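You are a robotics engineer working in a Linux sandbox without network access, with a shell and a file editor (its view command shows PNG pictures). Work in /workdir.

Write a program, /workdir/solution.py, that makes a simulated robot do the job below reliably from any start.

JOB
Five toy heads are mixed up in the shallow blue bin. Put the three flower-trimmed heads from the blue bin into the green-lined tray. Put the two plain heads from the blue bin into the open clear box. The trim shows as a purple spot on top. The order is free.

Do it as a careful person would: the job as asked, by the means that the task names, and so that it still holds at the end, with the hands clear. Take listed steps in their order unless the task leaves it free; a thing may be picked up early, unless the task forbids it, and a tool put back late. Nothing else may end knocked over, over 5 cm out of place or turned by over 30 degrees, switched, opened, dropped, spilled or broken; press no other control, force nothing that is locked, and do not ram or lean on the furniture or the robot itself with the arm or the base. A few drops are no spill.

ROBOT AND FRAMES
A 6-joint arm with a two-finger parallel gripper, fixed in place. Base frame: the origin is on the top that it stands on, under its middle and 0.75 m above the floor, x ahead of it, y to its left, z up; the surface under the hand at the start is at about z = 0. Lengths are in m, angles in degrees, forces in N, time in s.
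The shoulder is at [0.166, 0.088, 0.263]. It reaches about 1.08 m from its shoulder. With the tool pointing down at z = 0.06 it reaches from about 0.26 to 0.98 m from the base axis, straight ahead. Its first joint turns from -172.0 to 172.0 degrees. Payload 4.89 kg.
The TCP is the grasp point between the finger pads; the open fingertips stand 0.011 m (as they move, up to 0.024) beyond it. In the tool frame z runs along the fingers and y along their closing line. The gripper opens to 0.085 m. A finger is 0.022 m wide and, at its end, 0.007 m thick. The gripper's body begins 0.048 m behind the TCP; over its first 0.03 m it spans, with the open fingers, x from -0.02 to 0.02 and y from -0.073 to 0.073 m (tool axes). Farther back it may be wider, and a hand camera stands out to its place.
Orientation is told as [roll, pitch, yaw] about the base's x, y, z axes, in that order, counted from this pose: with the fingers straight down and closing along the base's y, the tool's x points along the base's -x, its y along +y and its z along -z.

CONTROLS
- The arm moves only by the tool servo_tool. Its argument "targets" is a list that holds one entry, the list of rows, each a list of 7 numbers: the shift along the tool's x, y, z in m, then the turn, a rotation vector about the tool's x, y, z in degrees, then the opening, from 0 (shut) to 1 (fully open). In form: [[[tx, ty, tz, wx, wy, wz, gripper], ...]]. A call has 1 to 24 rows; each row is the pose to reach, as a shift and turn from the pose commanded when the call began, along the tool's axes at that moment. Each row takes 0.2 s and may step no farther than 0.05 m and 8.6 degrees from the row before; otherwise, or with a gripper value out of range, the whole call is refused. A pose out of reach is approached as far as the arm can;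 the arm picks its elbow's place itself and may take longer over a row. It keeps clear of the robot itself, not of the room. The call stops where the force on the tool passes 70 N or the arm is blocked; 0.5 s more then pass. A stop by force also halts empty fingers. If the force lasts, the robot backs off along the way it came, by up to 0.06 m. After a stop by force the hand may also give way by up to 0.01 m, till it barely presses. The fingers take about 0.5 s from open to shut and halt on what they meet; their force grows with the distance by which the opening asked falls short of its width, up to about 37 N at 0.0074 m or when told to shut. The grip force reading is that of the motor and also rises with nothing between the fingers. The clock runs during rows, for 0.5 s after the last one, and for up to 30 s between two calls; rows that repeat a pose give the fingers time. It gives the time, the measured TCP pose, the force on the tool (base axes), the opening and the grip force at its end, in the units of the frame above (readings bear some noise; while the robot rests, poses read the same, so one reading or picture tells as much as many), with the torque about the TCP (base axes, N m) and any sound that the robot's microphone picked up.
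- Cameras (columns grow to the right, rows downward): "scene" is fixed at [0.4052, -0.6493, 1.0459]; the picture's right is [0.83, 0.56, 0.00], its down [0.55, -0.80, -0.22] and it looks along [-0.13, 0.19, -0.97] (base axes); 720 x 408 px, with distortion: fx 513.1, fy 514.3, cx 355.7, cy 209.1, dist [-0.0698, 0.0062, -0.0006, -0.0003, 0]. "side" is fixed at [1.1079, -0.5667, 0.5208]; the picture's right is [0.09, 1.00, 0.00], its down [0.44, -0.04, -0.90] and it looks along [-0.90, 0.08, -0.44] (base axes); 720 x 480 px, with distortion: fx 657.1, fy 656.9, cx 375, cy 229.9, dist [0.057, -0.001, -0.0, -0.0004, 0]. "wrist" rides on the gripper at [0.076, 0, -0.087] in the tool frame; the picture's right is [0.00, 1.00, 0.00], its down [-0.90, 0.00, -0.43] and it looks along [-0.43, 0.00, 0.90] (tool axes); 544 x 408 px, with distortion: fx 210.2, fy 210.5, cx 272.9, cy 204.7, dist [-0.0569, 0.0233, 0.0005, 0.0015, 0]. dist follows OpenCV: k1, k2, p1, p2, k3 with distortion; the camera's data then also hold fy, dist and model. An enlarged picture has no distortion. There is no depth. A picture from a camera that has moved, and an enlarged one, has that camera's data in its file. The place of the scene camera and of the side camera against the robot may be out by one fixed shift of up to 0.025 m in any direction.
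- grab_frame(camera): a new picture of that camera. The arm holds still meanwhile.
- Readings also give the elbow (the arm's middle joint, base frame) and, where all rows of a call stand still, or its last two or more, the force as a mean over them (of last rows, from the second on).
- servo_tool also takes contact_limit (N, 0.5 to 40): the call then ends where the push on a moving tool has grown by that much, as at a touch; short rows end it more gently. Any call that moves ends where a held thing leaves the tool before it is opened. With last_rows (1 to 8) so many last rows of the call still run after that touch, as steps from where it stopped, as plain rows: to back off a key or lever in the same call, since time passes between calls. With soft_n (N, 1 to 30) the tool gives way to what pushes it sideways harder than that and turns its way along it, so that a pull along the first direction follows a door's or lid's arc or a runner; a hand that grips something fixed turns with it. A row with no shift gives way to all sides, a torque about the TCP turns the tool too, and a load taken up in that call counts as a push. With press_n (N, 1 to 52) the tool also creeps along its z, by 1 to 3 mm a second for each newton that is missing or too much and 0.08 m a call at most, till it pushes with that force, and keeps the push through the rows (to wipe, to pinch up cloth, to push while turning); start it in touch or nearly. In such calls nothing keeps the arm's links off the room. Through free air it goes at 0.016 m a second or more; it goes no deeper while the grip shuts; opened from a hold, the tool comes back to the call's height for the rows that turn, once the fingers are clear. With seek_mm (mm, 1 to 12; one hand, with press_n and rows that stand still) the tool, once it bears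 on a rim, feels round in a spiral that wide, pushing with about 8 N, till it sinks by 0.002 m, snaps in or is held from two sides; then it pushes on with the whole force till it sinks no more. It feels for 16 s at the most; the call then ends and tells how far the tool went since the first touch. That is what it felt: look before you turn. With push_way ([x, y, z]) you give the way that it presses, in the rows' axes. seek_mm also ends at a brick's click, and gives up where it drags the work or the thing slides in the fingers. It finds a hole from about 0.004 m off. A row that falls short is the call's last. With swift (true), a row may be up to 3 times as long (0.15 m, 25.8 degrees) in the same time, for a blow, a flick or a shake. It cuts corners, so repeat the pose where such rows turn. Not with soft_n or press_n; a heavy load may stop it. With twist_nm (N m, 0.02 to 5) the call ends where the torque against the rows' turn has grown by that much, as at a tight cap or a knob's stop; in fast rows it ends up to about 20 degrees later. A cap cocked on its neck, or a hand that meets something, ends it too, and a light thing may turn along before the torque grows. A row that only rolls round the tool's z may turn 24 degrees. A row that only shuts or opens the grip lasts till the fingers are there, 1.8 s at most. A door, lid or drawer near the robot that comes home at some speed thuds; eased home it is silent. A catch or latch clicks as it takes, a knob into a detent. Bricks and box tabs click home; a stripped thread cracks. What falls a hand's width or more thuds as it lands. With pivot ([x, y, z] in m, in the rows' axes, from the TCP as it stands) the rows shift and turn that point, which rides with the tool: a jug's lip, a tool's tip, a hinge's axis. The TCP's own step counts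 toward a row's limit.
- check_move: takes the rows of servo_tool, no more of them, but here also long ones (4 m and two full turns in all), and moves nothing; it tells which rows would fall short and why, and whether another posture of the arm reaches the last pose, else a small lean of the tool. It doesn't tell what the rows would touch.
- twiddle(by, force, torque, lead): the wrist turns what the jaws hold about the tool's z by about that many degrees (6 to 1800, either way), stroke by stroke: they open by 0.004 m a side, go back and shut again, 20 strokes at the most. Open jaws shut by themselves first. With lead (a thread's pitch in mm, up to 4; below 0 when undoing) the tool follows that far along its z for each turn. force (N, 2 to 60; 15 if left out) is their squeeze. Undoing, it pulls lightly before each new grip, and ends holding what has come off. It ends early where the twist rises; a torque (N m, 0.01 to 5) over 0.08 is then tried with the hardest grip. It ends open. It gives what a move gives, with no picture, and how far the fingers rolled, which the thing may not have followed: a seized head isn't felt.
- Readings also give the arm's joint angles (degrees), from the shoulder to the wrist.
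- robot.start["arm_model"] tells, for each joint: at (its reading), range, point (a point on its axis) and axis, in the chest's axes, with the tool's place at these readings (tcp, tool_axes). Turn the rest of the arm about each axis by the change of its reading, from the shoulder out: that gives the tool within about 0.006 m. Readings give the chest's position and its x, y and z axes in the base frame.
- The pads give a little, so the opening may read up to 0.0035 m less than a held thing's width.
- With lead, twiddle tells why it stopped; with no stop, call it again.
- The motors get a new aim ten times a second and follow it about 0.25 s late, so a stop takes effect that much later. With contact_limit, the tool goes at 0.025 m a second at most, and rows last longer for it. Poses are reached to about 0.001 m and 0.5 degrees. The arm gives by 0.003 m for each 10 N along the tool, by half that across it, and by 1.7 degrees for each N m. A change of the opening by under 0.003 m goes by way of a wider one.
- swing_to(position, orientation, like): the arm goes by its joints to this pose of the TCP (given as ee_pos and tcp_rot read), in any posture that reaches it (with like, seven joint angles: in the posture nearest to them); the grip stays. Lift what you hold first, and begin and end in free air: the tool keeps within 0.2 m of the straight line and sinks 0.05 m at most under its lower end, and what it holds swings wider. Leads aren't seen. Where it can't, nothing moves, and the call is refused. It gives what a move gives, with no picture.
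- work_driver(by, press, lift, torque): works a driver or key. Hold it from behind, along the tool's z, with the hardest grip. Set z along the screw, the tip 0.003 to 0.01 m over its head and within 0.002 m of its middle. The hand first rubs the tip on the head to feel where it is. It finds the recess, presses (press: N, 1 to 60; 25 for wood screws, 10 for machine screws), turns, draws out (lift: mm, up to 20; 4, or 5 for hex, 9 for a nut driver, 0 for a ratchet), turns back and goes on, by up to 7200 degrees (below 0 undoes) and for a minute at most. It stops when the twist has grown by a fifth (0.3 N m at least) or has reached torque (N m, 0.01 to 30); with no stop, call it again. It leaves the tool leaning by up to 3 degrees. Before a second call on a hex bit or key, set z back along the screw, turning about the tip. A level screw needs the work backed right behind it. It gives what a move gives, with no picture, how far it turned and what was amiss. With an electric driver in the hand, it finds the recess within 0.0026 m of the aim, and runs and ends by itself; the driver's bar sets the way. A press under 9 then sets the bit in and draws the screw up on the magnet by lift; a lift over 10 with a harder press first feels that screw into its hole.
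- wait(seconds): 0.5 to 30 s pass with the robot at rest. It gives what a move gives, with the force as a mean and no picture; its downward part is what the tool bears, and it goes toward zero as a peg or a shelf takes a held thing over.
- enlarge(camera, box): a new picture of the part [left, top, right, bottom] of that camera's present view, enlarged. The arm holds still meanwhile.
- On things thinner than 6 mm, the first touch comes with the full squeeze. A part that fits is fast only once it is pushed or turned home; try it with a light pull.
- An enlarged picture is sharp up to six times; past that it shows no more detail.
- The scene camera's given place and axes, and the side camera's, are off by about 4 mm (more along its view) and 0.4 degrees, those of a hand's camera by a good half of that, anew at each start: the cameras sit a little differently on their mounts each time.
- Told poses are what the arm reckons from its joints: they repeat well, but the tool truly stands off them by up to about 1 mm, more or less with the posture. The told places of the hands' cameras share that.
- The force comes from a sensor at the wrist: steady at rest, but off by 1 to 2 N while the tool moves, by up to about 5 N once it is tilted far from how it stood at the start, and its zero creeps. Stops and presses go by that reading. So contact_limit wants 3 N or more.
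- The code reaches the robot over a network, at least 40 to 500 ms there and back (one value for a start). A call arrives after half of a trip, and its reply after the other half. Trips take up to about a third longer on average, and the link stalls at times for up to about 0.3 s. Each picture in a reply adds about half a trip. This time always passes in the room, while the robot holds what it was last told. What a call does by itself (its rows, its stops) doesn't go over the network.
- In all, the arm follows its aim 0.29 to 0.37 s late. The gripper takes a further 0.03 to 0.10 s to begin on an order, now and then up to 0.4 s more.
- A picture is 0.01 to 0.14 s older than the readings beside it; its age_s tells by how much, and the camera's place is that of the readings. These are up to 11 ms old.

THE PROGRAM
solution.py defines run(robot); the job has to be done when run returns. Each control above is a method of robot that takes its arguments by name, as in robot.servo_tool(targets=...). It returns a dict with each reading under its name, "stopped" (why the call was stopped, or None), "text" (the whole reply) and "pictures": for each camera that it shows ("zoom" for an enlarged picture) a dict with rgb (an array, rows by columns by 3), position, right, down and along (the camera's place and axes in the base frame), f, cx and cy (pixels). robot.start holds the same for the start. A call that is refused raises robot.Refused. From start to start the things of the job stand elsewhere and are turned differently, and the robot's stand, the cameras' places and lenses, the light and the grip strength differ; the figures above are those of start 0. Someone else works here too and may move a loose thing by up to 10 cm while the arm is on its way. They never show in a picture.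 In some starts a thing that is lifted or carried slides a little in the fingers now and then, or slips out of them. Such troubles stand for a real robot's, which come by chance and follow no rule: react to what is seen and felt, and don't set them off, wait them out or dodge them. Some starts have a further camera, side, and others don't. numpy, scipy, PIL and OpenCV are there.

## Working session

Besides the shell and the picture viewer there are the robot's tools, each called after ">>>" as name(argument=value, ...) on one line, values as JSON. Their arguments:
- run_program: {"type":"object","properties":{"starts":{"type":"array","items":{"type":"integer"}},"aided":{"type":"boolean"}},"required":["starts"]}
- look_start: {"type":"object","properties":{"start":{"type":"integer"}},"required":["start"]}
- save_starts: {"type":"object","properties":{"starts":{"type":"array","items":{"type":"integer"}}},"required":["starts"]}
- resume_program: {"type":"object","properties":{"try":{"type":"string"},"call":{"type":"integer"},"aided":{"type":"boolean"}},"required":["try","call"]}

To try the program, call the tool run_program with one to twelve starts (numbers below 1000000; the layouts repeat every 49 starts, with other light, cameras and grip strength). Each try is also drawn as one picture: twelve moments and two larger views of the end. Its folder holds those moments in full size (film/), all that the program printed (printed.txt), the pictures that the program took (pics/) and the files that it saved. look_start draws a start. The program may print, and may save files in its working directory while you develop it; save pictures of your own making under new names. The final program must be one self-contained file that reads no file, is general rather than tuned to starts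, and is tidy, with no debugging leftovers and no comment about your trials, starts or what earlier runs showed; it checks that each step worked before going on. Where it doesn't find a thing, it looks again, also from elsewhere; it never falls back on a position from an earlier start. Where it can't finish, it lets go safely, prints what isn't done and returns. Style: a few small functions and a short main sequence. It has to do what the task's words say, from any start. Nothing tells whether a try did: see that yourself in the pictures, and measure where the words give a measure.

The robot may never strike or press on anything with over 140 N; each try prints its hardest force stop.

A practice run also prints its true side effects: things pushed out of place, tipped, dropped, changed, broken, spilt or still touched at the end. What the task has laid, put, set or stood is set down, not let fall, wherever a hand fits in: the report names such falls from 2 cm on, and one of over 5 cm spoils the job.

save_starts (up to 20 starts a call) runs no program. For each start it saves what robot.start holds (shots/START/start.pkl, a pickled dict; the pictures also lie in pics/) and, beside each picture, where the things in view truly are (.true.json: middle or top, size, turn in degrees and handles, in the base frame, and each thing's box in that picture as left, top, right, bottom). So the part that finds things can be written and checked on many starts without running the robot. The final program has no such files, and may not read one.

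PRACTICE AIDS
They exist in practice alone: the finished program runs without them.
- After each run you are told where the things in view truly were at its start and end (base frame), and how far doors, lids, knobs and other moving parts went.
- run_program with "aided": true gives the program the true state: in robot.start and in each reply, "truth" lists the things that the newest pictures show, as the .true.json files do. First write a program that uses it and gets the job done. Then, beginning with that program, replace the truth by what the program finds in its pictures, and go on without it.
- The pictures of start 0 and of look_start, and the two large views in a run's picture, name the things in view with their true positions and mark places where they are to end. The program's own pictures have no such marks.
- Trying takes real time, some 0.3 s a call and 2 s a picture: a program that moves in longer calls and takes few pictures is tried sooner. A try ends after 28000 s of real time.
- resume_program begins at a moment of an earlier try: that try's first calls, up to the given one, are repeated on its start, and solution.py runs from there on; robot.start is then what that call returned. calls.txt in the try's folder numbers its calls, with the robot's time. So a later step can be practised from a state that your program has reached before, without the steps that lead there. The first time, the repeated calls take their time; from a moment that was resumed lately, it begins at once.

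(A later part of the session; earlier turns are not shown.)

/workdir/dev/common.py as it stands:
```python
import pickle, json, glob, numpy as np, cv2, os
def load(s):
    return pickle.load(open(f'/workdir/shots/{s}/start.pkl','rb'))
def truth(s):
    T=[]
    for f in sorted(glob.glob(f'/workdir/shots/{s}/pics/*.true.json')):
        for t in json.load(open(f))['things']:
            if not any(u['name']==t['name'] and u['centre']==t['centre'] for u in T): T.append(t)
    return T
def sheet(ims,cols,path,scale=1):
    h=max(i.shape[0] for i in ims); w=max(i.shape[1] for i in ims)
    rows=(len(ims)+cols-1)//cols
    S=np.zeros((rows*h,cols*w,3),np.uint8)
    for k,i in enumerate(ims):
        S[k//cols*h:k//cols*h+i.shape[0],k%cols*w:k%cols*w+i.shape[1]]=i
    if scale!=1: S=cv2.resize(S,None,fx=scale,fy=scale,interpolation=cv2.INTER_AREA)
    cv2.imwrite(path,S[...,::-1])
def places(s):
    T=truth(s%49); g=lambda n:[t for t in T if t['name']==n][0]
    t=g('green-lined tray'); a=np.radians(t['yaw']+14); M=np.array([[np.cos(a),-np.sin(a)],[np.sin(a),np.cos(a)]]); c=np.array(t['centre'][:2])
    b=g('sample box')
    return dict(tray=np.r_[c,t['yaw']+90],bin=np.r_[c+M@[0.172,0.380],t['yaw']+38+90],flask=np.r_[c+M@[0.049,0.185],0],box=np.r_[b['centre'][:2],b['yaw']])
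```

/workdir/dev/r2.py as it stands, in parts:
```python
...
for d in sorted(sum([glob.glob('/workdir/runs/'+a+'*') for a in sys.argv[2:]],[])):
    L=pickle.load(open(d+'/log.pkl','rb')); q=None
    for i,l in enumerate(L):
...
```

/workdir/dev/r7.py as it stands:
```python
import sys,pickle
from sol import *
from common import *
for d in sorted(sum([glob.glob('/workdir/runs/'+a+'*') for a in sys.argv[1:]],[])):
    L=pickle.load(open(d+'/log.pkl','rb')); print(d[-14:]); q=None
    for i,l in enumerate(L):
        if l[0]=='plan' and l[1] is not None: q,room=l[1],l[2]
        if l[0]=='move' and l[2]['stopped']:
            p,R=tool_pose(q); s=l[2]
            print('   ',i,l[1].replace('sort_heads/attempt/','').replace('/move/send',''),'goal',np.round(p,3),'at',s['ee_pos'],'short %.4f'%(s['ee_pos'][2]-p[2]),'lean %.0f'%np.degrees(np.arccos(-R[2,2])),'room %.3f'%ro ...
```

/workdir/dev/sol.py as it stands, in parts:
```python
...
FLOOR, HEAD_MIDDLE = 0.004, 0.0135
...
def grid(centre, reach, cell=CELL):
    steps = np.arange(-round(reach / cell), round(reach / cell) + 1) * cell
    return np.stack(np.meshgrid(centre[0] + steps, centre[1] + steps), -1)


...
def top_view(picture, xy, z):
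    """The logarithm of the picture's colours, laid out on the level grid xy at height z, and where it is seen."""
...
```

>>> run_program(starts=[490,514,535,497,500,503,506,509,517,520,524,528])

```text
start 490: the program ran to its end; ended at 440 s after 158 calls; force stops 0; side effects: none; picture: runs/022_start490/film.png
truly, at the start (base frame, m): flower-trimmed head middle [0.466, -0.398, 0.016], turned -1.0 degrees; green-lined tray middle [0.306, -0.728, 0.013], turned -14.0 degrees; flower-trimmed head middle [0.474, -0.264, 0.015], turned -1.0 degrees; flower-trimmed head middle [0.506, -0.337, 0.016], turned 0.0 degrees; plain toy head middle [0.537, -0.411, 0.013], turned 0.0 degrees; sample box middle [0.149, -0.29, 0.03], turned 171.0 degrees; plain toy head middle [0.435, -0.324, 0.014], turned 0.0 degrees; bear cub figure middle [0.021, -0.692, 0.053], turned -104.0 degrees; bear cub figure middle [0.022, -0.636, 0.041], turned 15.0 degrees; bear cub figure middle [0.094, -0.64, 0.048], turned 48.0 degrees; bear cub figure middle [0.006, -0.667, 0.047], turned 49.0 degrees; bear cub figure middle [0.044, -0.636, 0.038], turned 168.0 degrees; bear cub figure middle [-0.015, -0.6, 0.04], turned 125.0 degrees; bear cub figure middle [-0.022, -0.632, 0.042], turned 14.0 degrees; bear cub figure middle [-0.039, -0.62, 0.043], turned 168.0 degrees; bear cub figure middle [0.069, -0.612, 0.036], turned -140.0 degrees
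truly, at the end (base frame, m): flower-trimmed head middle [0.387, -0.789, 0.015], turned -39.0 degrees; green-lined tray middle [0.306, -0.728, 0.013], turned -14.0 degrees; flower-trimmed head middle [0.381, -0.747, 0.015], turned -51.0 degrees; flower-trimmed head middle [0.349, -0.836, 0.015], turned -96.0 degrees; plain toy head middle [0.143, -0.269, 0.014], turned -61.0 degrees; sample box middle [0.149, -0.29, 0.03], turned 171.0 degrees; plain toy head middle [0.174, -0.279, 0.013], turned -127.0 degrees; flask lid middle [0.355, -0.543, 0.197], turned 0.0 degrees; tyre bag middle [0.238, -0.443, 0.025]; bench scale middle [-0.04, -0.315, 0.009], turned 180.0 degrees; vacuum flask middle [0.355, -0.543, 0.1], turned 0.0 degrees; bench scale tare button middle [-0.095, -0.229, 0.019], slid to -0.0 (shut 0.0, open 0.002); bear cub figure middle [0.069, -0.597, 0.027], turned -25.0 degrees; flower-trimmed head middle [0.263, -0.582, 0.016], turned -36.0 degrees; flower-trimmed head middle [0.245, -0.588, 0.015], turned -118.0 degrees; bear cub figure middle [0.089, -0.596, 0.015], turned -90.0 degrees
truly, parts that move: dial turns from 0 (shut) to 355 (open) degrees: 0 at the start, 0 to 0 on the way, 0 at the end; bench scale tare button slides from 0 (shut) to 2 (open) mm: -0 at the start, -0 to -0 on the way, -0 at the end
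All five heads are sorted.
t 440 cpu 31 pics 40 drawn 0

start 514: the program ran to its end; ended at 430 s after 158 calls; force stops 0; side effects: none; picture: runs/022_start514/film.png
truly, at the start (base frame, m): flower-trimmed head middle [0.466, -0.398, 0.016], turned -1.0 degrees; green-lined tray middle [0.306, -0.728, 0.013], turned -14.0 degrees; flower-trimmed head middle [0.474, -0.264, 0.015], turned -1.0 degrees; flower-trimmed head middle [0.506, -0.337, 0.016], turned 0.0 degrees; plain toy head middle [0.537, -0.411, 0.013], turned 0.0 degrees; sample box middle [0.111, -0.39, 0.03], turned 95.0 degrees; plain toy head middle [0.435, -0.324, 0.014], turned 0.0 degrees; flask lid middle [0.355, -0.543, 0.197], turned 0.0 degrees; shallow bin middle [0.478, -0.348, 0.039], turned 24.0 degrees; vacuum flask middle [0.355, -0.543, 0.1], turned 0.0 degrees; tyre bag middle [0.238, -0.443, 0.025]; liner sheet middle [0.488, -0.343, 0.013], its own corners [[0.45, -0.503, 0.005], [0.614, -0.431, 0.054], [0.509, -0.192, 0.052], [0.346, -0.263, 0.005]], 93% lying open; plastic flower middle [0.399, -0.529, 0.002], turned 16.0 degrees; flower-trimmed head middle [0.263, -0.582, 0.016], turned -37.0 degrees; flower-trimmed head middle [0.302, -0.591, 0.013], turned -16.0 degrees; plain toy head middle [0.512, -0.525, 0.019], turned 33.0 degrees
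truly, at the end (base frame, m): flower-trimmed head middle [0.385, -0.799, 0.016], turned -54.0 degrees; green-lined tray middle [0.306, -0.728, 0.013], turned -14.0 degrees; flower-trimmed head middle [0.382, -0.737, 0.015], turned -86.0 degrees; flower-trimmed head middle [0.359, -0.842, 0.015], turned -63.0 degrees; plain toy head middle [0.103, -0.38, 0.013], turned 32.0 degrees; sample box middle [0.112, -0.391, 0.03], turned 95.0 degrees; plain toy head middle [0.124, -0.407, 0.013], turned 162.0 degrees; flask lid middle [0.355, -0.543, 0.197], turned 0.0 degrees; tyre bag middle [0.238, -0.443, 0.025]; bear cub figure middle [0.069, -0.597, 0.027], turned -25.0 degrees; bear cub figure middle [0.069, -0.612, 0.036], turned -140.0 degrees; bear cub figure middle [0.094, -0.64, 0.048], turned 48.0 degrees; bear cub figure middle [0.047, -0.609, 0.031], turned -14.0 degrees; bear cub figure middle [0.063, -0.631, 0.035], turned 25.0 degrees; bear cub figure middle [-0.015, -0.6, 0.04], turned 125.0 degrees; vacuum flask middle [0.355, -0.543, 0.1], turned 0.0 degrees
truly, parts that move: dial turns from 0 (shut) to 355 (open) degrees: 0 at the start, 0 to 0 on the way, 0 at the end; bench scale tare button slides from 0 (shut) to 2 (open) mm: -0 at the start, -0 to -0 on the way, -0 at the end
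All five heads are sorted.
t 429 cpu 32 pics 40 drawn 0

start 535: the program ran to its end; ended at 427 s after 177 calls; force stops 0; side effects: none; picture: runs/022_start535/film.png
truly, at the start (base frame, m): flower-trimmed head middle [0.866, 0.452, 0.016], turned -1.0 degrees; green-lined tray middle [0.706, 0.122, 0.013], turned -14.0 degrees; flower-trimmed head middle [0.874, 0.586, 0.015], turned -1.0 degrees; flower-trimmed head middle [0.906, 0.513, 0.016], turned 0.0 degrees; plain toy head middle [0.937, 0.439, 0.013], turned 0.0 degrees; sample box middle [0.544, 0.7, 0.03], turned 58.0 degrees; plain toy head middle [0.835, 0.526, 0.014], turned 0.0 degrees; bear cub figure middle [0.471, -0.08, 0.031], turned -8.0 degrees; bear cub figure middle [0.494, -0.025, 0.033], turned -88.0 degrees; bear cub figure middle [0.481, -0.052, 0.03], turned -152.0 degrees; bear cub figure middle [0.47, -0.025, 0.038], turned 178.0 degrees; bear cub figure middle [0.508, -0.075, 0.018], turned 18.0 degrees; bear cub figure middle [0.45, -0.057, 0.036], turned 6.0 degrees; bear cub figure middle [0.432, -0.04, 0.042], turned -2.0 degrees; bear cub figure middle [0.439, -0.081, 0.034], turned -20.0 degrees; bear cub figure middle [0.476, 0.015, 0.043], turned -59.0 degrees
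truly, at the end (base frame, m): flower-trimmed head middle [0.792, 0.089, 0.014], turned -174.0 degrees; green-lined tray middle [0.706, 0.122, 0.013], turned -14.0 degrees; flower-trimmed head middle [0.799, 0.116, 0.016], turned -142.0 degrees; flower-trimmed head middle [0.751, 0.007, 0.015], turned 8.0 degrees; plain toy head middle [0.563, 0.712, 0.013], turned 5.0 degrees; sample box middle [0.544, 0.7, 0.03], turned 58.0 degrees; plain toy head middle [0.524, 0.691, 0.013], turned 52.0 degrees; flask lid middle [0.755, 0.307, 0.197], turned 0.0 degrees; shallow bin middle [0.877, 0.502, 0.039], turned 24.0 degrees; vacuum flask middle [0.755, 0.307, 0.1], turned 0.0 degrees; liner sheet middle [0.887, 0.507, 0.013], its own corners [[0.85, 0.347, 0.005], [1.013, 0.42, 0.054], [0.907, 0.658, 0.054], [0.744, 0.586, 0.005]], 93% lying open; plain toy head middle [0.943, 0.335, 0.031], turned 180.0 degrees; plain toy head middle [0.912, 0.325, 0.019], turned 33.0 degrees; plain toy head middle [0.928, 0.316, 0.028], turned 123.0 degrees; plain toy head middle [0.959, 0.321, 0.035], turned -105.0 degrees; plain toy head middle [0.924, 0.296, 0.032], turned 160.0 degrees
truly, parts that move: bench scale tare button slides from 0 (shut) to 2 (open) mm: -0 at the start, -0 to -0 on the way, -0 at the end
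All five heads are sorted.
t 427 cpu 27 pics 37 drawn 2

start 497: the program ran to its end; ended at 410 s after 160 calls; force stops 0; side effects: none; picture: runs/022_start497/film.png
truly, at the start (base frame, m): flower-trimmed head middle [0.516, -0.398, 0.016], turned -1.0 degrees; green-lined tray middle [0.356, -0.728, 0.013], turned -14.0 degrees; flower-trimmed head middle [0.524, -0.264, 0.015], turned -1.0 degrees; flower-trimmed head middle [0.556, -0.337, 0.016], turned 0.0 degrees; plain toy head middle [0.587, -0.411, 0.013], turned 0.0 degrees; sample box middle [0.228, -0.272, 0.03], turned -29.0 degrees; plain toy head middle [0.485, -0.324, 0.014], turned 0.0 degrees
truly, at the end (base frame, m): flower-trimmed head middle [0.424, -0.806, 0.015], turned -46.0 degrees; green-lined tray middle [0.356, -0.728, 0.013], turned -14.0 degrees; flower-trimmed head middle [0.451, -0.738, 0.016], turned -71.0 degrees; flower-trimmed head middle [0.403, -0.845, 0.015], turned -54.0 degrees; plain toy head middle [0.25, -0.27, 0.013], turned -101.0 degrees; sample box middle [0.228, -0.272, 0.03], turned -29.0 degrees; plain toy head middle [0.24, -0.291, 0.013], turned -148.0 degrees; flask lid middle [0.405, -0.543, 0.197], turned 0.0 degrees; tyre bag middle [0.288, -0.443, 0.025]; vacuum flask middle [0.405, -0.543, 0.1], turned 0.0 degrees; bench scale middle [0.01, -0.315, 0.009], turned 180.0 degrees; shallow bin middle [0.528, -0.348, 0.039], turned 23.0 degrees; flower-trimmed head middle [0.313, -0.582, 0.016], turned -36.0 degrees; flower-trimmed head middle [0.295, -0.588, 0.015], turned -118.0 degrees; liner sheet middle [0.538, -0.343, 0.013], its own corners [[0.5, -0.503, 0.005], [0.664, -0.432, 0.054], [0.56, -0.192, 0.054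], [0.396, -0.263, 0.005]], 93% lying open; bench scale tare button middle [-0.045, -0.229, 0.019], slid to -0.0 (shut 0.0, open 0.002)
truly, parts that move: dial turns from 0 (shut) to 355 (open) degrees: 0 at the start, 0 to 0 on the way, 0 at the end; bench scale tare button slides from 0 (shut) to 2 (open) mm: -0 at the start, -0 to -0 on the way, -0 at the end
All five heads are sorted.
t 410 cpu 31 pics 39 drawn 0

start 500: the program ran to its end; ended at 450 s after 180 calls; force stops 0; side effects: none; picture: runs/022_start500/film.png
truly, at the start (base frame, m): flower-trimmed head middle [0.932, -0.293, 0.016], turned -46.0 degrees; green-lined tray middle [0.586, -0.413, 0.013], turned -59.0 degrees; flower-trimmed head middle [1.033, -0.203, 0.015], turned -46.0 degrees; flower-trimmed head middle [1.003, -0.278, 0.016], turned -45.0 degrees; plain toy head middle [0.974, -0.352, 0.013], turned -45.0 degrees; sample box middle [0.894, 0.025, 0.03], turned 40.0 degrees; plain toy head middle [0.962, -0.218, 0.014], turned -45.0 degrees; bear cub figure middle [0.277, -0.334, 0.042], turned -47.0 degrees; bear cub figure middle [0.315, -0.35, 0.038], turned 133.0 degrees; bear cub figure middle [0.277, -0.39, 0.031], turned -53.0 degrees; bear cub figure middle [0.278, -0.358, 0.036], turned -39.0 degrees; bear cub figure middle [0.331, -0.367, 0.033], turned -133.0 degrees; bear cub figure middle [0.304, -0.376, 0.03], turned 163.0 degrees; bear cub figure middle [0.317, -0.325, 0.039], turned -136.0 degrees; bear cub figure middle [0.347, -0.326, 0.043], turned -104.0 degrees; bear cub figure middle [0.253, -0.367, 0.034], turned -65.0 degrees
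truly, at the end (base frame, m): flower-trimmed head middle [0.449, -0.416, 0.015], turned 43.0 degrees; green-lined tray middle [0.586, -0.413, 0.013], turned -59.0 degrees; flower-trimmed head middle [0.542, -0.52, 0.016], turned -48.0 degrees; flower-trimmed head middle [0.578, -0.504, 0.014], turned -150.0 degrees; plain toy head middle [0.899, 0.048, 0.013], turned -140.0 degrees; sample box middle [0.894, 0.025, 0.03], turned 40.0 degrees; plain toy head middle [0.887, 0.001, 0.013], turned -121.0 degrees; flask lid middle [0.751, -0.316, 0.197], turned -45.0 degrees; shallow bin middle [0.973, -0.265, 0.039], turned -21.0 degrees; vacuum flask middle [0.751, -0.316, 0.1], turned -45.0 degrees; liner sheet middle [0.984, -0.268, 0.013], its own corners [[0.845, -0.354, 0.004], [1.011, -0.419, 0.054], [1.106, -0.176, 0.054], [0.94, -0.111, 0.005]], 93% lying open; plain toy head middle [0.904, -0.43, 0.031], turned 135.0 degrees; plain toy head middle [0.875, -0.415, 0.019], turned -12.0 degrees; plain toy head middle [0.88, -0.432, 0.028], turned 78.0 degrees; plain toy head middle [0.905, -0.451, 0.035], turned -150.0 degrees; plain toy head middle [0.863, -0.444, 0.032], turned 115.0 degrees
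truly, parts that move: bench scale tare button slides from 0 (shut) to 2 (open) mm: -0 at the start, -0 to -0 on the way, -0 at the end
All five heads are sorted.
t 450 cpu 31 pics 37 drawn 2

start 503: the program ran to its end; ended at 418 s after 172 calls; force stops 0; side effects: none; picture: runs/022_start503/film.png
truly, at the start (base frame, m): flower-trimmed head middle [0.932, -0.293, 0.016], turned -46.0 degrees; green-lined tray middle [0.585, -0.413, 0.013], turned -59.0 degrees; flower-trimmed head middle [1.033, -0.203, 0.015], turned -46.0 degrees; flower-trimmed head middle [1.003, -0.278, 0.016], turned -45.0 degrees; plain toy head middle [0.974, -0.352, 0.013], turned -45.0 degrees; sample box middle [0.786, 0.016, 0.03], turned 59.0 degrees; plain toy head middle [0.962, -0.219, 0.014], turned -45.0 degrees; bench scale middle [0.633, 0.124, 0.009], turned 135.0 degrees; tyre bag middle [0.739, -0.164, 0.025]; bear cub figure middle [0.51, -0.152, 0.027], turned -70.0 degrees; bear cub figure middle [0.5, -0.164, 0.036], turned 175.0 degrees; bear cub figure middle [0.449, -0.095, 0.04], turned 80.0 degrees; flask lid middle [0.751, -0.317, 0.197], turned -45.0 degrees; bear cub figure middle [0.487, -0.146, 0.031], turned -59.0 degrees; bear cub figure middle [0.457, -0.109, 0.033], turned -72.0 degrees; bear cub figure middle [0.429, -0.075, 0.042], turned 73.0 degrees
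truly, at the end (base frame, m): flower-trimmed head middle [0.654, -0.473, 0.016], turned -45.0 degrees; green-lined tray middle [0.585, -0.413, 0.013], turned -59.0 degrees; flower-trimmed head middle [0.547, -0.521, 0.016], turned -51.0 degrees; flower-trimmed head middle [0.582, -0.508, 0.016], turned 120.0 degrees; sample box middle [0.786, 0.016, 0.03], turned 59.0 degrees; plain toy head middle [0.788, 0.041, 0.013], turned 65.0 degrees; flask lid middle [0.751, -0.317, 0.197], turned -45.0 degrees; shallow bin middle [0.977, -0.266, 0.039], turned -21.0 degrees; vacuum flask middle [0.751, -0.317, 0.1], turned -45.0 degrees; liner sheet middle [0.988, -0.269, 0.014], its own corners [[0.848, -0.356, 0.004], [1.015, -0.421, 0.053], [1.11, -0.178, 0.055], [0.944, -0.112, 0.005]], 93% lying open; plain toy head middle [0.903, -0.43, 0.031], turned 135.0 degrees; plain toy head middle [0.875, -0.415, 0.019], turned -12.0 degrees; plain toy head middle [0.88, -0.433, 0.028], turned 78.0 degrees; plain toy head middle [0.905, -0.451, 0.035], turned -150.0 degrees; plain toy head middle [0.863, -0.444, 0.032], turned 115.0 degrees; plain toy head middle [0.921, -0.464, 0.036], turned -159.0 degrees
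truly, parts that move: bench scale tare button slides from 0 (shut) to 2 (open) mm: -0 at the start, -0 to -0 on the way, -0 at the end
All five heads are sorted.
t 418 cpu 27 pics 37 drawn 2

start 506: the program ran to its end; ended at 455 s after 175 calls; force stops 0; side effects: none; picture: runs/022_start506/film.png
truly, at the start (base frame, m): flower-trimmed head middle [0.932, -0.293, 0.016], turned -46.0 degrees; green-lined tray middle [0.585, -0.413, 0.013], turned -59.0 degrees; flower-trimmed head middle [1.033, -0.203, 0.015], turned -46.0 degrees; flower-trimmed head middle [1.003, -0.278, 0.016], turned -45.0 degrees; plain toy head middle [0.974, -0.352, 0.013], turned -45.0 degrees; sample box middle [0.89, 0.018, 0.03], turned 48.0 degrees; plain toy head middle [0.962, -0.219, 0.014], turned -45.0 degrees; bear cub figure middle [0.277, -0.334, 0.042], turned -47.0 degrees; bear cub figure middle [0.253, -0.368, 0.034], turned -65.0 degrees; bear cub figure middle [0.278, -0.358, 0.036], turned -39.0 degrees; bear cub figure middle [0.277, -0.39, 0.031], turned -53.0 degrees; bear cub figure middle [0.254, -0.34, 0.035], turned -70.0 degrees; bear cub figure middle [0.315, -0.35, 0.038], turned 133.0 degrees; bear cub figure middle [0.235, -0.36, 0.026], turned -140.0 degrees; bear cub figure middle [0.25, -0.316, 0.036], turned 159.0 degrees; bear cub figure middle [0.303, -0.376, 0.03], turned 163.0 degrees
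truly, at the end (base frame, m): flower-trimmed head middle [0.577, -0.485, 0.016], turned -147.0 degrees; green-lined tray middle [0.585, -0.413, 0.013], turned -59.0 degrees; flower-trimmed head middle [0.542, -0.523, 0.016], turned -41.0 degrees; flower-trimmed head middle [0.583, -0.525, 0.016], turned 168.0 degrees; plain toy head middle [0.912, 0.028, 0.013], turned 176.0 degrees; sample box middle [0.89, 0.018, 0.03], turned 48.0 degrees; plain toy head middle [0.867, 0.012, 0.013], turned 60.0 degrees; flask lid middle [0.751, -0.317, 0.197], turned -45.0 degrees; shallow bin middle [0.975, -0.266, 0.039], turned -22.0 degrees; vacuum flask middle [0.751, -0.317, 0.1], turned -45.0 degrees; liner sheet middle [0.986, -0.27, 0.014], its own corners [[0.845, -0.354, 0.004], [1.01, -0.421, 0.054], [1.109, -0.18, 0.054], [0.943, -0.112, 0.004]], 93% lying open; plain toy head middle [0.903, -0.43, 0.031], turned 135.0 degrees; plain toy head middle [0.875, -0.415, 0.019], turned -12.0 degrees; plain toy head middle [0.88, -0.433, 0.028], turned 78.0 degrees; plain toy head middle [0.905, -0.451, 0.035], turned -150.0 degrees; plain toy head middle [0.863, -0.444, 0.032], turned 115.0 degrees
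truly, parts that move: bench scale tare button slides from 0 (shut) to 2 (open) mm: -0 at the start, -0 to -0 on the way, -0 at the end
All five heads are sorted.
t 455 cpu 27 pics 37 drawn 2

start 509: the program ran to its end; ended at 465 s after 174 calls; force stops 0; side effects: none; picture: runs/022_start509/film.png
truly, at the start (base frame, m): flower-trimmed head middle [0.932, -0.293, 0.016], turned -46.0 degrees; green-lined tray middle [0.586, -0.413, 0.013], turned -59.0 degrees; flower-trimmed head middle [1.033, -0.203, 0.015], turned -46.0 degrees; flower-trimmed head middle [1.003, -0.278, 0.016], turned -45.0 degrees; plain toy head middle [0.974, -0.352, 0.013], turned -45.0 degrees; sample box middle [0.778, 0.057, 0.03], turned 46.0 degrees; plain toy head middle [0.962, -0.218, 0.014], turned -45.0 degrees; desk fan vanes middle [0.433, 0.33, 0.265], turned to 0.0 degrees (shut 0.0, open 180.0); desk fan middle [0.419, 0.369, 0.2], turned 20.0 degrees; desk fan speed dial middle [0.443, 0.303, 0.047], turned to 0.0 degrees (shut 0.0, open 120.0); bench scale middle [0.633, 0.124, 0.009], turned 135.0 degrees; bench scale tare button middle [0.655, 0.224, 0.019], slid to -0.0 (shut 0.0, open 0.002); bear cub figure middle [0.429, -0.075, 0.042], turned 73.0 degrees; bear cub figure middle [0.396, -0.061, 0.035], turned 5.0 degrees; bear cub figure middle [0.381, -0.055, 0.025], turned 86.0 degrees; bear cub figure middle [0.418, -0.092, 0.043], turned 123.0 degrees
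truly, at the end (base frame, m): flower-trimmed head middle [0.582, -0.521, 0.015], turned -89.0 degrees; green-lined tray middle [0.586, -0.413, 0.013], turned -59.0 degrees; flower-trimmed head middle [0.544, -0.529, 0.015], turned -33.0 degrees; flower-trimmed head middle [0.639, -0.485, 0.015], turned -16.0 degrees; plain toy head middle [0.775, 0.041, 0.013], turned 171.0 degrees; sample box middle [0.778, 0.057, 0.03], turned 46.0 degrees; plain toy head middle [0.804, 0.061, 0.013], turned -112.0 degrees; flask lid middle [0.751, -0.316, 0.197], turned -45.0 degrees; shallow bin middle [0.975, -0.266, 0.039], turned -21.0 degrees; vacuum flask middle [0.751, -0.316, 0.1], turned -45.0 degrees; liner sheet middle [0.985, -0.269, 0.013], its own corners [[0.846, -0.356, 0.005], [1.012, -0.421, 0.054], [1.107, -0.178, 0.053], [0.941, -0.113, 0.005]], 93% lying open; plain toy head middle [0.904, -0.43, 0.031], turned 135.0 degrees; plain toy head middle [0.875, -0.415, 0.019], turned -12.0 degrees; plain toy head middle [0.88, -0.432, 0.028], turned 78.0 degrees; plain toy head middle [0.905, -0.451, 0.035], turned -150.0 degrees; plain toy head middle [0.863, -0.444, 0.032], turned 115.0 degrees
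truly, parts that move: desk fan vanes turns from 0 (shut) to 180 (open) degrees: 0 at the start, 0 to 0 on the way, 0 at the end; desk fan speed dial turns from 0 (shut) to 120 (open) degrees: 0 at the start, 0 to 0 on the way, 0 at the end; bench scale tare button slides from 0 (shut) to 2 (open) mm: -0 at the start, -0 to -0 on the way, -0 at the end
All five heads are sorted.
t 465 cpu 30 pics 37 drawn 2

start 517: the program ran to its end; ended at 375 s after 156 calls; force stops 0; side effects: none; picture: runs/022_start517/film.png
truly, at the start (base frame, m): flower-trimmed head middle [0.516, -0.398, 0.016], turned -1.0 degrees; green-lined tray middle [0.356, -0.728, 0.013], turned -14.0 degrees; flower-trimmed head middle [0.524, -0.264, 0.015], turned -1.0 degrees; flower-trimmed head middle [0.556, -0.337, 0.016], turned 0.0 degrees; plain toy head middle [0.587, -0.411, 0.013], turned 0.0 degrees; sample box middle [0.232, -0.274, 0.03], turned -157.0 degrees; plain toy head middle [0.485, -0.324, 0.014], turned 0.0 degrees; shallow bin middle [0.528, -0.348, 0.039], turned 24.0 degrees; liner sheet middle [0.538, -0.343, 0.013], its own corners [[0.5, -0.503, 0.005], [0.664, -0.431, 0.054], [0.559, -0.192, 0.052], [0.396, -0.263, 0.005]], 93% lying open; flask lid middle [0.405, -0.543, 0.197], turned 0.0 degrees; tyre bag middle [0.288, -0.443, 0.025]
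truly, at the end (base frame, m): flower-trimmed head middle [0.429, -0.787, 0.014], turned -11.0 degrees; green-lined tray middle [0.356, -0.728, 0.013], turned -14.0 degrees; flower-trimmed head middle [0.451, -0.73, 0.015], turned 98.0 degrees; flower-trimmed head middle [0.408, -0.849, 0.015], turned -35.0 degrees; plain toy head middle [0.224, -0.285, 0.013], turned 138.0 degrees; sample box middle [0.232, -0.274, 0.03], turned -157.0 degrees; plain toy head middle [0.254, -0.277, 0.013], turned -90.0 degrees; flask lid middle [0.405, -0.543, 0.197], turned 0.0 degrees; tyre bag middle [0.288, -0.443, 0.025]; vacuum flask middle [0.405, -0.543, 0.1], turned 0.0 degrees; bench scale middle [0.01, -0.315, 0.009], turned 180.0 degrees; shallow bin middle [0.528, -0.348, 0.039], turned 24.0 degrees; flower-trimmed head middle [0.313, -0.582, 0.016], turned -36.0 degrees; flower-trimmed head middle [0.295, -0.588, 0.015], turned -118.0 degrees; liner sheet middle [0.538, -0.343, 0.014], its own corners [[0.5, -0.503, 0.005], [0.664, -0.432, 0.054], [0.56, -0.192, 0.054], [0.396, -0.263, 0.005]], 93% lying open; bench scale tare button middle [-0.045, -0.229, 0.019], slid to -0.0 (shut 0.0, open 0.002)
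truly, parts that move: dial turns from 0 (shut) to 355 (open) degrees: 0 at the start, 0 to 0 on the way, 0 at the end; bench scale tare button slides from 0 (shut) to 2 (open) mm: -0 at the start, -0 to -0 on the way, -0 at the end
All five heads are sorted.
t 374 cpu 30 pics 38 drawn 0

start 520: the program ran to its end; ended at 378 s after 158 calls; force stops 0; side effects: none; picture: runs/022_start520/film.png
truly, at the start (base frame, m): flower-trimmed head middle [0.466, -0.398, 0.016], turned -1.0 degrees; green-lined tray middle [0.306, -0.728, 0.013], turned -14.0 degrees; flower-trimmed head middle [0.474, -0.264, 0.015], turned -1.0 degrees; flower-trimmed head middle [0.506, -0.337, 0.016], turned 0.0 degrees; plain toy head middle [0.537, -0.411, 0.013], turned 0.0 degrees; sample box middle [0.214, -0.315, 0.03], turned 9.0 degrees; plain toy head middle [0.435, -0.324, 0.014], turned 0.0 degrees; flask lid middle [0.355, -0.543, 0.197], turned 0.0 degrees; tyre bag middle [0.238, -0.443, 0.025]; vacuum flask middle [0.355, -0.543, 0.1], turned 0.0 degrees; flower-trimmed head middle [0.263, -0.582, 0.016], turned -37.0 degrees; flower-trimmed head middle [0.245, -0.588, 0.015], turned -118.0 degrees; bear cub figure middle [0.094, -0.64, 0.048], turned 48.0 degrees; bear cub figure middle [0.069, -0.597, 0.027], turned -25.0 degrees; bear cub figure middle [0.069, -0.612, 0.036], turned -140.0 degrees; bear cub figure middle [0.104, -0.629, 0.026], turned 42.0 degrees
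truly, at the end (base frame, m): flower-trimmed head middle [0.384, -0.748, 0.015], turned -51.0 degrees; green-lined tray middle [0.306, -0.728, 0.013], turned -14.0 degrees; flower-trimmed head middle [0.373, -0.81, 0.015], turned 25.0 degrees; flower-trimmed head middle [0.352, -0.847, 0.015], turned -54.0 degrees; plain toy head middle [0.189, -0.304, 0.013], turned -143.0 degrees; sample box middle [0.214, -0.315, 0.03], turned 9.0 degrees; plain toy head middle [0.257, -0.328, 0.014], turned -104.0 degrees; flask lid middle [0.355, -0.543, 0.197], turned 0.0 degrees; tyre bag middle [0.238, -0.443, 0.025]; vacuum flask middle [0.355, -0.543, 0.1], turned 0.0 degrees; shallow bin middle [0.478, -0.348, 0.039], turned 24.0 degrees; flower-trimmed head middle [0.263, -0.582, 0.016], turned -36.0 degrees; flower-trimmed head middle [0.245, -0.588, 0.015], turned -118.0 degrees; flower-trimmed head middle [0.302, -0.591, 0.013], turned -16.0 degrees; liner sheet middle [0.488, -0.343, 0.014], its own corners [[0.45, -0.503, 0.005], [0.614, -0.431, 0.053], [0.51, -0.192, 0.055], [0.346, -0.263, 0.004]], 93% lying open; plastic flower middle [0.399, -0.529, 0.002], turned 16.0 degrees
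truly, parts that move: dial turns from 0 (shut) to 355 (open) degrees: 0 at the start, 0 to 0 on the way, 0 at the end
All five heads are sorted.
t 378 cpu 31 pics 40 drawn 0

start 524: the program ran to its end; ended at 371 s after 155 calls; force stops 0; side effects: none; picture: runs/022_start524/film.png
truly, at the start (base frame, m): flower-trimmed head middle [0.516, -0.398, 0.016], turned -1.0 degrees; green-lined tray middle [0.356, -0.728, 0.013], turned -14.0 degrees; flower-trimmed head middle [0.524, -0.264, 0.015], turned -1.0 degrees; flower-trimmed head middle [0.556, -0.337, 0.016], turned 0.0 degrees; plain toy head middle [0.587, -0.411, 0.013], turned 0.0 degrees; sample box middle [0.271, -0.288, 0.03], turned -96.0 degrees; plain toy head middle [0.485, -0.324, 0.014], turned 0.0 degrees; shallow bin middle [0.528, -0.348, 0.039], turned 24.0 degrees; liner sheet middle [0.538, -0.343, 0.013], its own corners [[0.5, -0.503, 0.005], [0.664, -0.431, 0.054], [0.559, -0.192, 0.052], [0.396, -0.263, 0.005]], 93% lying open
truly, at the end (base frame, m): flower-trimmed head middle [0.433, -0.747, 0.015], turned -42.0 degrees; green-lined tray middle [0.356, -0.728, 0.013], turned -14.0 degrees; flower-trimmed head middle [0.422, -0.804, 0.017], turned 27.0 degrees; flower-trimmed head middle [0.402, -0.845, 0.015], turned -56.0 degrees; plain toy head middle [0.278, -0.307, 0.013], turned -78.0 degrees; sample box middle [0.271, -0.288, 0.03], turned -96.0 degrees; plain toy head middle [0.266, -0.26, 0.013], turned 149.0 degrees; flask lid middle [0.405, -0.543, 0.197], turned 0.0 degrees; tyre bag middle [0.288, -0.443, 0.025]; vacuum flask middle [0.405, -0.543, 0.1], turned 0.0 degrees; shallow bin middle [0.528, -0.348, 0.039], turned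 24.0 degrees; liner sheet middle [0.538, -0.342, 0.014], its own corners [[0.5, -0.502, 0.005], [0.664, -0.431, 0.053], [0.56, -0.192, 0.055], [0.396, -0.263, 0.005]], 93% lying open; flower-trimmed head middle [0.313, -0.582, 0.016], turned -36.0 degrees; flower-trimmed head middle [0.295, -0.588, 0.015], turned -118.0 degrees; plastic flower middle [0.449, -0.529, 0.002], turned 16.0 degrees; flower-trimmed head middle [0.352, -0.591, 0.013], turned -16.0 degrees
truly, parts that move: dial turns from 0 (shut) to 355 (open) degrees: 0 at the start, 0 to 0 on the way, 0 at the end; bench scale tare button slides from 0 (shut) to 2 (open) mm: -0 at the start, -0 to -0 on the way, -0 at the end
All five heads are sorted.
t 371 cpu 30 pics 38 drawn 0

start 528: the program ran to its end; ended at 395 s after 154 calls; force stops 0; side effects: none; picture: runs/022_start528/film.png
truly, at the start (base frame, m): flower-trimmed head middle [0.516, -0.398, 0.016], turned -1.0 degrees; green-lined tray middle [0.356, -0.728, 0.013], turned -14.0 degrees; flower-trimmed head middle [0.524, -0.264, 0.015], turned -1.0 degrees; flower-trimmed head middle [0.556, -0.337, 0.016], turned 0.0 degrees; plain toy head middle [0.587, -0.411, 0.013], turned 0.0 degrees; sample box middle [0.289, -0.219, 0.03], turned -102.0 degrees; plain toy head middle [0.485, -0.324, 0.014], turned 0.0 degrees; flask lid middle [0.405, -0.543, 0.197], turned 0.0 degrees; tyre bag middle [0.288, -0.443, 0.025]; vacuum flask middle [0.405, -0.543, 0.1], turned 0.0 degrees; flower-trimmed head middle [0.313, -0.582, 0.016], turned -37.0 degrees; flower-trimmed head middle [0.295, -0.588, 0.015], turned -118.0 degrees; flower-trimmed head middle [0.352, -0.591, 0.013], turned -16.0 degrees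; flower-trimmed head middle [0.32, -0.609, 0.016], turned 19.0 degrees; bear cub figure middle [0.119, -0.612, 0.036], turned -140.0 degrees; bear cub figure middle [0.144, -0.64, 0.048], turned 48.0 degrees
truly, at the end (base frame, m): flower-trimmed head middle [0.42, -0.812, 0.015], turned -39.0 degrees; green-lined tray middle [0.356, -0.728, 0.013], turned -14.0 degrees; flower-trimmed head middle [0.433, -0.735, 0.016], turned 101.0 degrees; flower-trimmed head middle [0.414, -0.844, 0.015], turned -42.0 degrees; plain toy head middle [0.284, -0.198, 0.013], turned 13.0 degrees; sample box middle [0.289, -0.219, 0.03], turned -102.0 degrees; plain toy head middle [0.295, -0.24, 0.013], turned 144.0 degrees; flask lid middle [0.405, -0.543, 0.197], turned 0.0 degrees; tyre bag middle [0.288, -0.443, 0.025]; shallow bin middle [0.528, -0.348, 0.039], turned 23.0 degrees; liner sheet middle [0.538, -0.343, 0.013], its own corners [[0.5, -0.503, 0.005], [0.664, -0.431, 0.053], [0.56, -0.192, 0.054], [0.396, -0.263, 0.005]], 93% lying open; vacuum flask middle [0.405, -0.543, 0.1], turned 0.0 degrees; bench scale middle [0.01, -0.315, 0.009], turned 180.0 degrees; plastic flower middle [0.449, -0.529, 0.002], turned 16.0 degrees; flower-trimmed head middle [0.313, -0.582, 0.016], turned -37.0 degrees; flower-trimmed head middle [0.295, -0.588, 0.015], turned -118.0 degrees
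truly, parts that move: dial turns from 0 (shut) to 355 (open) degrees: 0 at the start, 0 to 0 on the way, 0 at the end; bench scale tare button slides from 0 (shut) to 2 (open) mm: -0 at the start, -0 to -0 on the way, -0 at the end
All five heads are sorted.
t 394 cpu 30 pics 38 drawn 0
```

```bash
cd /workdir; ls runs/022_start503 runs/022_start503/film; ls runs/022_start503/pics | tail -5; cd dev; python3 r7.py 022_ 2>/dev/null
```

```text
runs/022_start503:
calls.txt
film
film.png
log.pkl
pics
printed.txt
solution.py

runs/022_start503/film:
00_0s.png
01_26s.png
02_50s.png
03_73s.png
04_107s.png
05_129s.png
06_165s.png
07_196s.png
08_246s.png
09_292s.png
10_365s.png
11_418s.png
195_zoom.png
197_zoom.json
197_zoom.png
209_zoom.json
209_zoom.png
s/022_start490
    200 deliver:box/set_down/reach_down goal [ 0.166 -0.285  0.028] at [0.1656, -0.2854, 0.0311] short 0.0027 lean 17 room 0.009 F [-0.7, 0.7, -0.3] stopped in row 5: the force on the tool changed by as much a 377.8
    225 deliver:box/set_down/reach_down goal [ 0.132 -0.28   0.028] at [0.1316, -0.28, 0.031] short 0.0026 lean 17 room 0.009 F [-0.3, -0.1, -1.0] stopped in row 5: the force on the tool changed by as much a 429.2
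s/022_start497
    116 deliver:tray/set_down/reach_down goal [ 0.409 -0.838  0.029] at [0.4082, -0.8374, 0.0298] short 0.0010 lean 10 room 0.016 F [0.0, 0.2, 1.7] stopped in row 5: the force on the tool changed by as much a 176.5
    172 deliver:tray/set_down/reach_down goal [ 0.434 -0.737  0.028] at [0.4344, -0.7364, 0.03] short 0.0015 lean 15 room 0.012 F [0.1, -0.8, 1.0] stopped in row 5: the force on the tool changed by as much a 285.1
    198 deliver:box/set_down/reach_down goal [ 0.242 -0.29   0.029] at [0.2413, -0.2893, 0.0288] short -0.0002 lean 0 room 0.008 F [-0.5, 0.7, -0.1] stopped in row 5: the force on the tool changed by as much a 335.4
s/022_start500
    125 deliver:tray/set_down/reach_down goal [ 0.54  -0.528  0.032] at [0.5402, -0.5277, 0.0415] short 0.0095 lean 5 room 0.012 F [-0.3, 0.1, -0.2] stopped in row 5: the force on the tool changed by as much a 179.7
    154 deliver:tray/set_down/reach_down goal [ 0.577 -0.508  0.03 ] at [0.5757, -0.508, 0.0372] short 0.0067 lean 10 room 0.018 F [0.4, 0.6, 0.2] stopped in row 5: the force on the tool changed by as much a 231.2
    183 deliver:tray/set_down/reach_down goal [ 0.448 -0.419  0.031] at [0.4473, -0.4194, 0.0316] short 0.0009 lean 9 room 0.011 F [0.6, 0.2, 0.4] stopped in row 5: the force on the tool changed by as much a 288.2
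s/022_start503
    154 deliver:tray/set_down/reach_down goal [ 0.58  -0.511  0.03 ] at [0.5791, -0.511, 0.0409] short 0.0104 lean 10 room 0.016 F [0.0, -0.1, -0.1] stopped in row 5: the force on the tool changed by as much a 230.5
    181 deliver:tray/set_down/reach_down goal [ 0.644 -0.472  0.03 ] at [0.644, -0.4725, 0.0327] short 0.0025 lean 10 room 0.015 F [0.1, -0.1, 1.2] stopped in row 5: the force on the tool changed by as much a 276.9
s/022_start506
    184 deliver:tray/set_down/reach_down goal [ 0.581 -0.484  0.031] at [0.5817, -0.4838, 0.0325] short 0.0019 lean 7 room 0.016 F [-0.5, 0.1, 0.9] stopped in row 5: the force on the tool changed by as much a 306.4
    212 deliver:box/set_down/reach_down goal [0.87  0.011 0.03 ] at [0.8695, 0.0111, 0.0314] short 0.0010 lean 0 room 0.010 F [0.0, -0.2, 1.8] stopped in row 5: the force on the tool changed by as much a 364.4
s/022_start509
    153 deliver:tray/set_down/reach_down goal [ 0.579 -0.513  0.031] at [0.5788, -0.5133, 0.0337] short 0.0023 lean 10 room 0.016 F [-0.3, -0.4, 0.5] stopped in row 5: the force on the tool changed by as much a 245.5
    209 deliver:box/set_down/reach_down goal [0.797 0.065 0.031] at [0.797, 0.0647, 0.0315] short 0.0007 lean nan room 0.010 F [0.0, 0.1, 0.9] stopped in row 5: the force on the tool changed by as much a 362.9
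s/022_start514
    118 deliver:tray/set_down/reach_down goal [ 0.357 -0.842  0.029] at [0.3568, -0.8414, 0.0388] short 0.0100 lean 10 room 0.010 F [-0.2, -0.1, 0.4] stopped in row 5: the force on the tool changed by as much a 192.7
    174 deliver:tray/set_down/reach_down goal [ 0.387 -0.742  0.029] at [0.3874, -0.742, 0.0311] short 0.0024 lean 12 room 0.013 F [-0.2, -0.4, 1.2] stopped in row 5: the force on the tool changed by as much a 307.6
s/022_start517
    143 deliver:tray/set_down/reach_down goal [ 0.419 -0.804  0.029] at [0.4191, -0.8042, 0.0297] short 0.0009 lean 10 room 0.014 F [0.7, 1.3, -0.2] stopped in row 5: the force on the tool changed by as much a 214.0
    170 deliver:tray/set_down/reach_down goal [ 0.437 -0.734  0.029] at [0.437, -0.7346, 0.0309] short 0.0022 lean 12 room 0.013 F [0.7, 0.1, 1.2] stopped in row 5: the force on the tool changed by as much a 265.0
    196 deliver:box/set_down/reach_down goal [ 0.252 -0.276  0.029] at [0.2524, -0.2761, 0.0292] short 0.0002 lean 0 room 0.008 F [-0.1, 0.5, 0.6] stopped in row 5: the force on the tool changed by as much a 311.0
s/022_start520
    146 deliver:tray/set_down/reach_down goal [ 0.384 -0.743  0.029] at [0.3839, -0.7428, 0.0311] short 0.0024 lean 12 room 0.014 F [1.1, 0.4, 1.7] stopped in row 5: the force on the tool changed by as much a 225.6
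    225 deliver:box/set_down/reach_down goal [ 0.195 -0.31   0.029] at [0.1952, -0.3111, 0.0312] short 0.0025 lean 12 room 0.013 F [0.0, 1.5, 1.1] stopped in row 5: the force on the tool changed by as much a 369.3
s/022_start524
    168 deliver:tray/set_down/reach_down goal [ 0.42  -0.808  0.029] at [0.4199, -0.8082, 0.0304] short 0.0016 lean 10 room 0.012 F [0.7, 0.0, 1.1] stopped in row 5: the force on the tool changed by as much a 257.8
s/022_start528
    195 deliver:box/set_down/reach_down goal [ 0.295 -0.239  0.029] at [0.2951, -0.2391, 0.0295] short 0.0005 lean 0 room 0.008 F [-0.1, -0.4, 0.4] stopped in row 5: the force on the tool changed by as much a 335.5
    221 deliver:box/set_down/reach_down goal [ 0.284 -0.198  0.029] at [0.2841, -0.1978, 0.0294] short 0.0004 lean nan room 0.008 F [-0.4, -0.8, 1.0] stopped in row 5: the force on the tool changed by as much a 385.1
s/022_start535
    129 deliver:tray/set_down/reach_down goal [0.755 0.01  0.032] at [0.7545, 0.0086, 0.0401] short 0.0081 lean 20 room 0.015 F [-0.9, 0.3, 0.6] stopped in row 5: the force on the tool changed by as much a 183.7
    159 deliver:tray/set_down/reach_down goal [0.785 0.112 0.03 ] at [0.7843, 0.1124, 0.0316] short 0.0017 lean 20 room 0.010 F [-0.8, 0.7, 0.8] stopped in row 5: the force on the tool changed by as much a 239.8
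    188 deliver:tray/set_down/reach_down goal [0.786 0.123 0.032] at [0.7864, 0.1229, 0.037] short 0.0047 lean 5 room 0.012 F [-0.2, 0.2, 0.1] stopped in row 5: the force on the tool changed by as much a 296.3
    214 deliver:box/set_down/reach_down goal [0.528 0.688 0.031] at [0.5281, 0.6882, 0.0312] short 0.0004 lean nan room 0.010 F [0.2, 0.0, 0.1] stopped in row 5: the force on the tool changed by as much a 342.9
```

View /workdir/runs/022_start503/film.png

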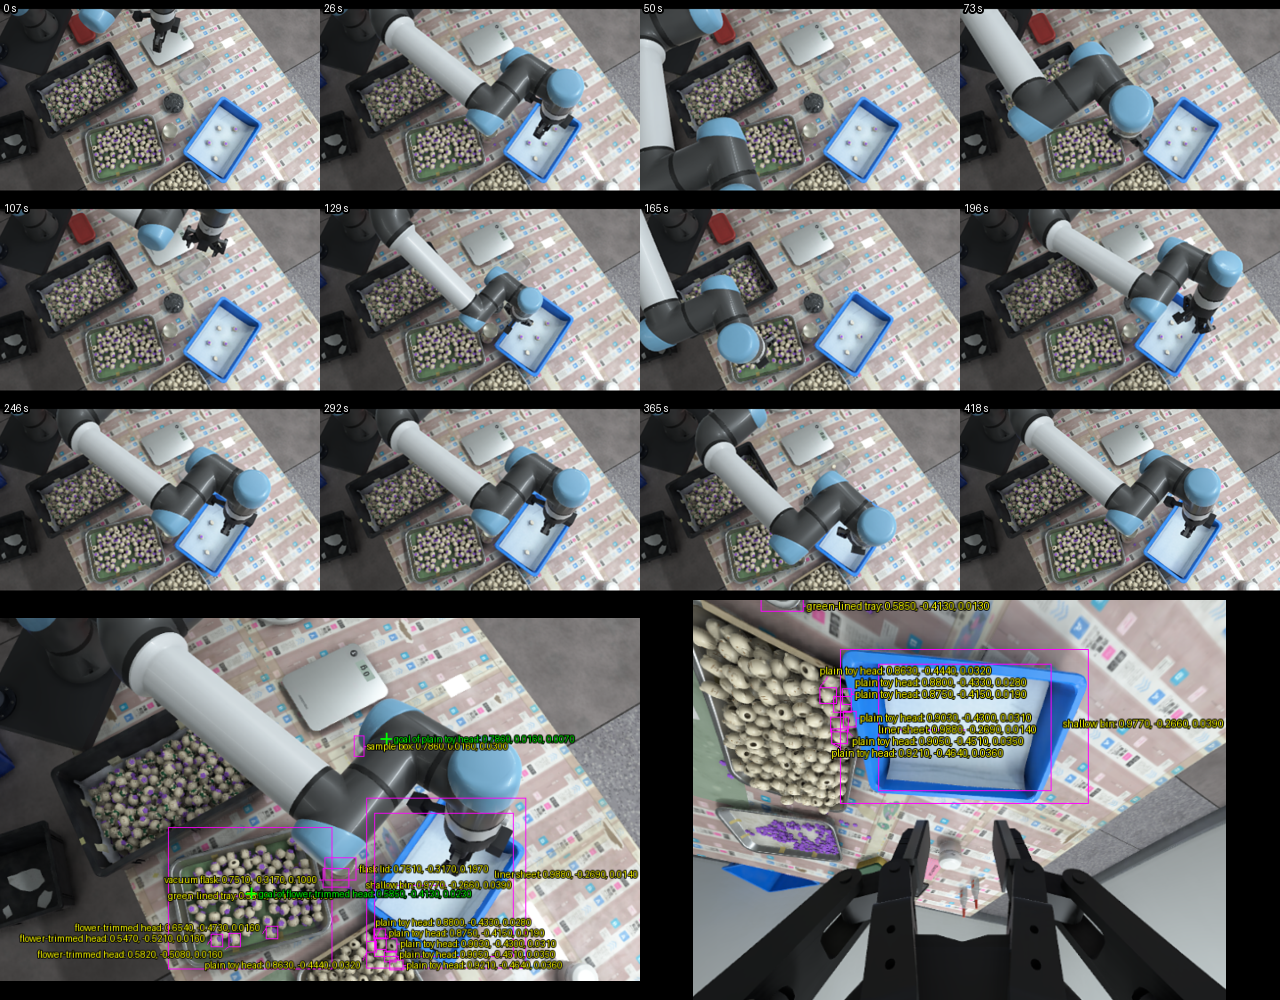

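```bash
cd /workdir/dev; cat > r9.py <<'E'
import sys,pickle
from sol import *
from common import *
ims=[]
for d in sorted(sum([glob.glob('/workdir/runs/'+a+'*') for a in sys.argv[1:]],[])):
    L=pickle.load(open(d+'/log.pkl','rb'))
    i=max(i for i,l in enumerate(L) if l[0]=='pic' and 'see_delivered:box' in l[1])
    f=L[i+1]
    v,_=top_view(L[i][2],grid(f[3],0.11,0.0008),HEAD_MIDDLE); im=np.clip((np.exp(v)-15)*1.1,0,255).astype(np.uint8).copy()
    cv2.putText(im,d.split('start')[-1],(4,16),0,0.6,(255,0,0),2); ims.append(im)
sheet(ims,4,'/workdir/dev/r9.png')
E
python3 r9.py 022_
```

```text
(no output)
```

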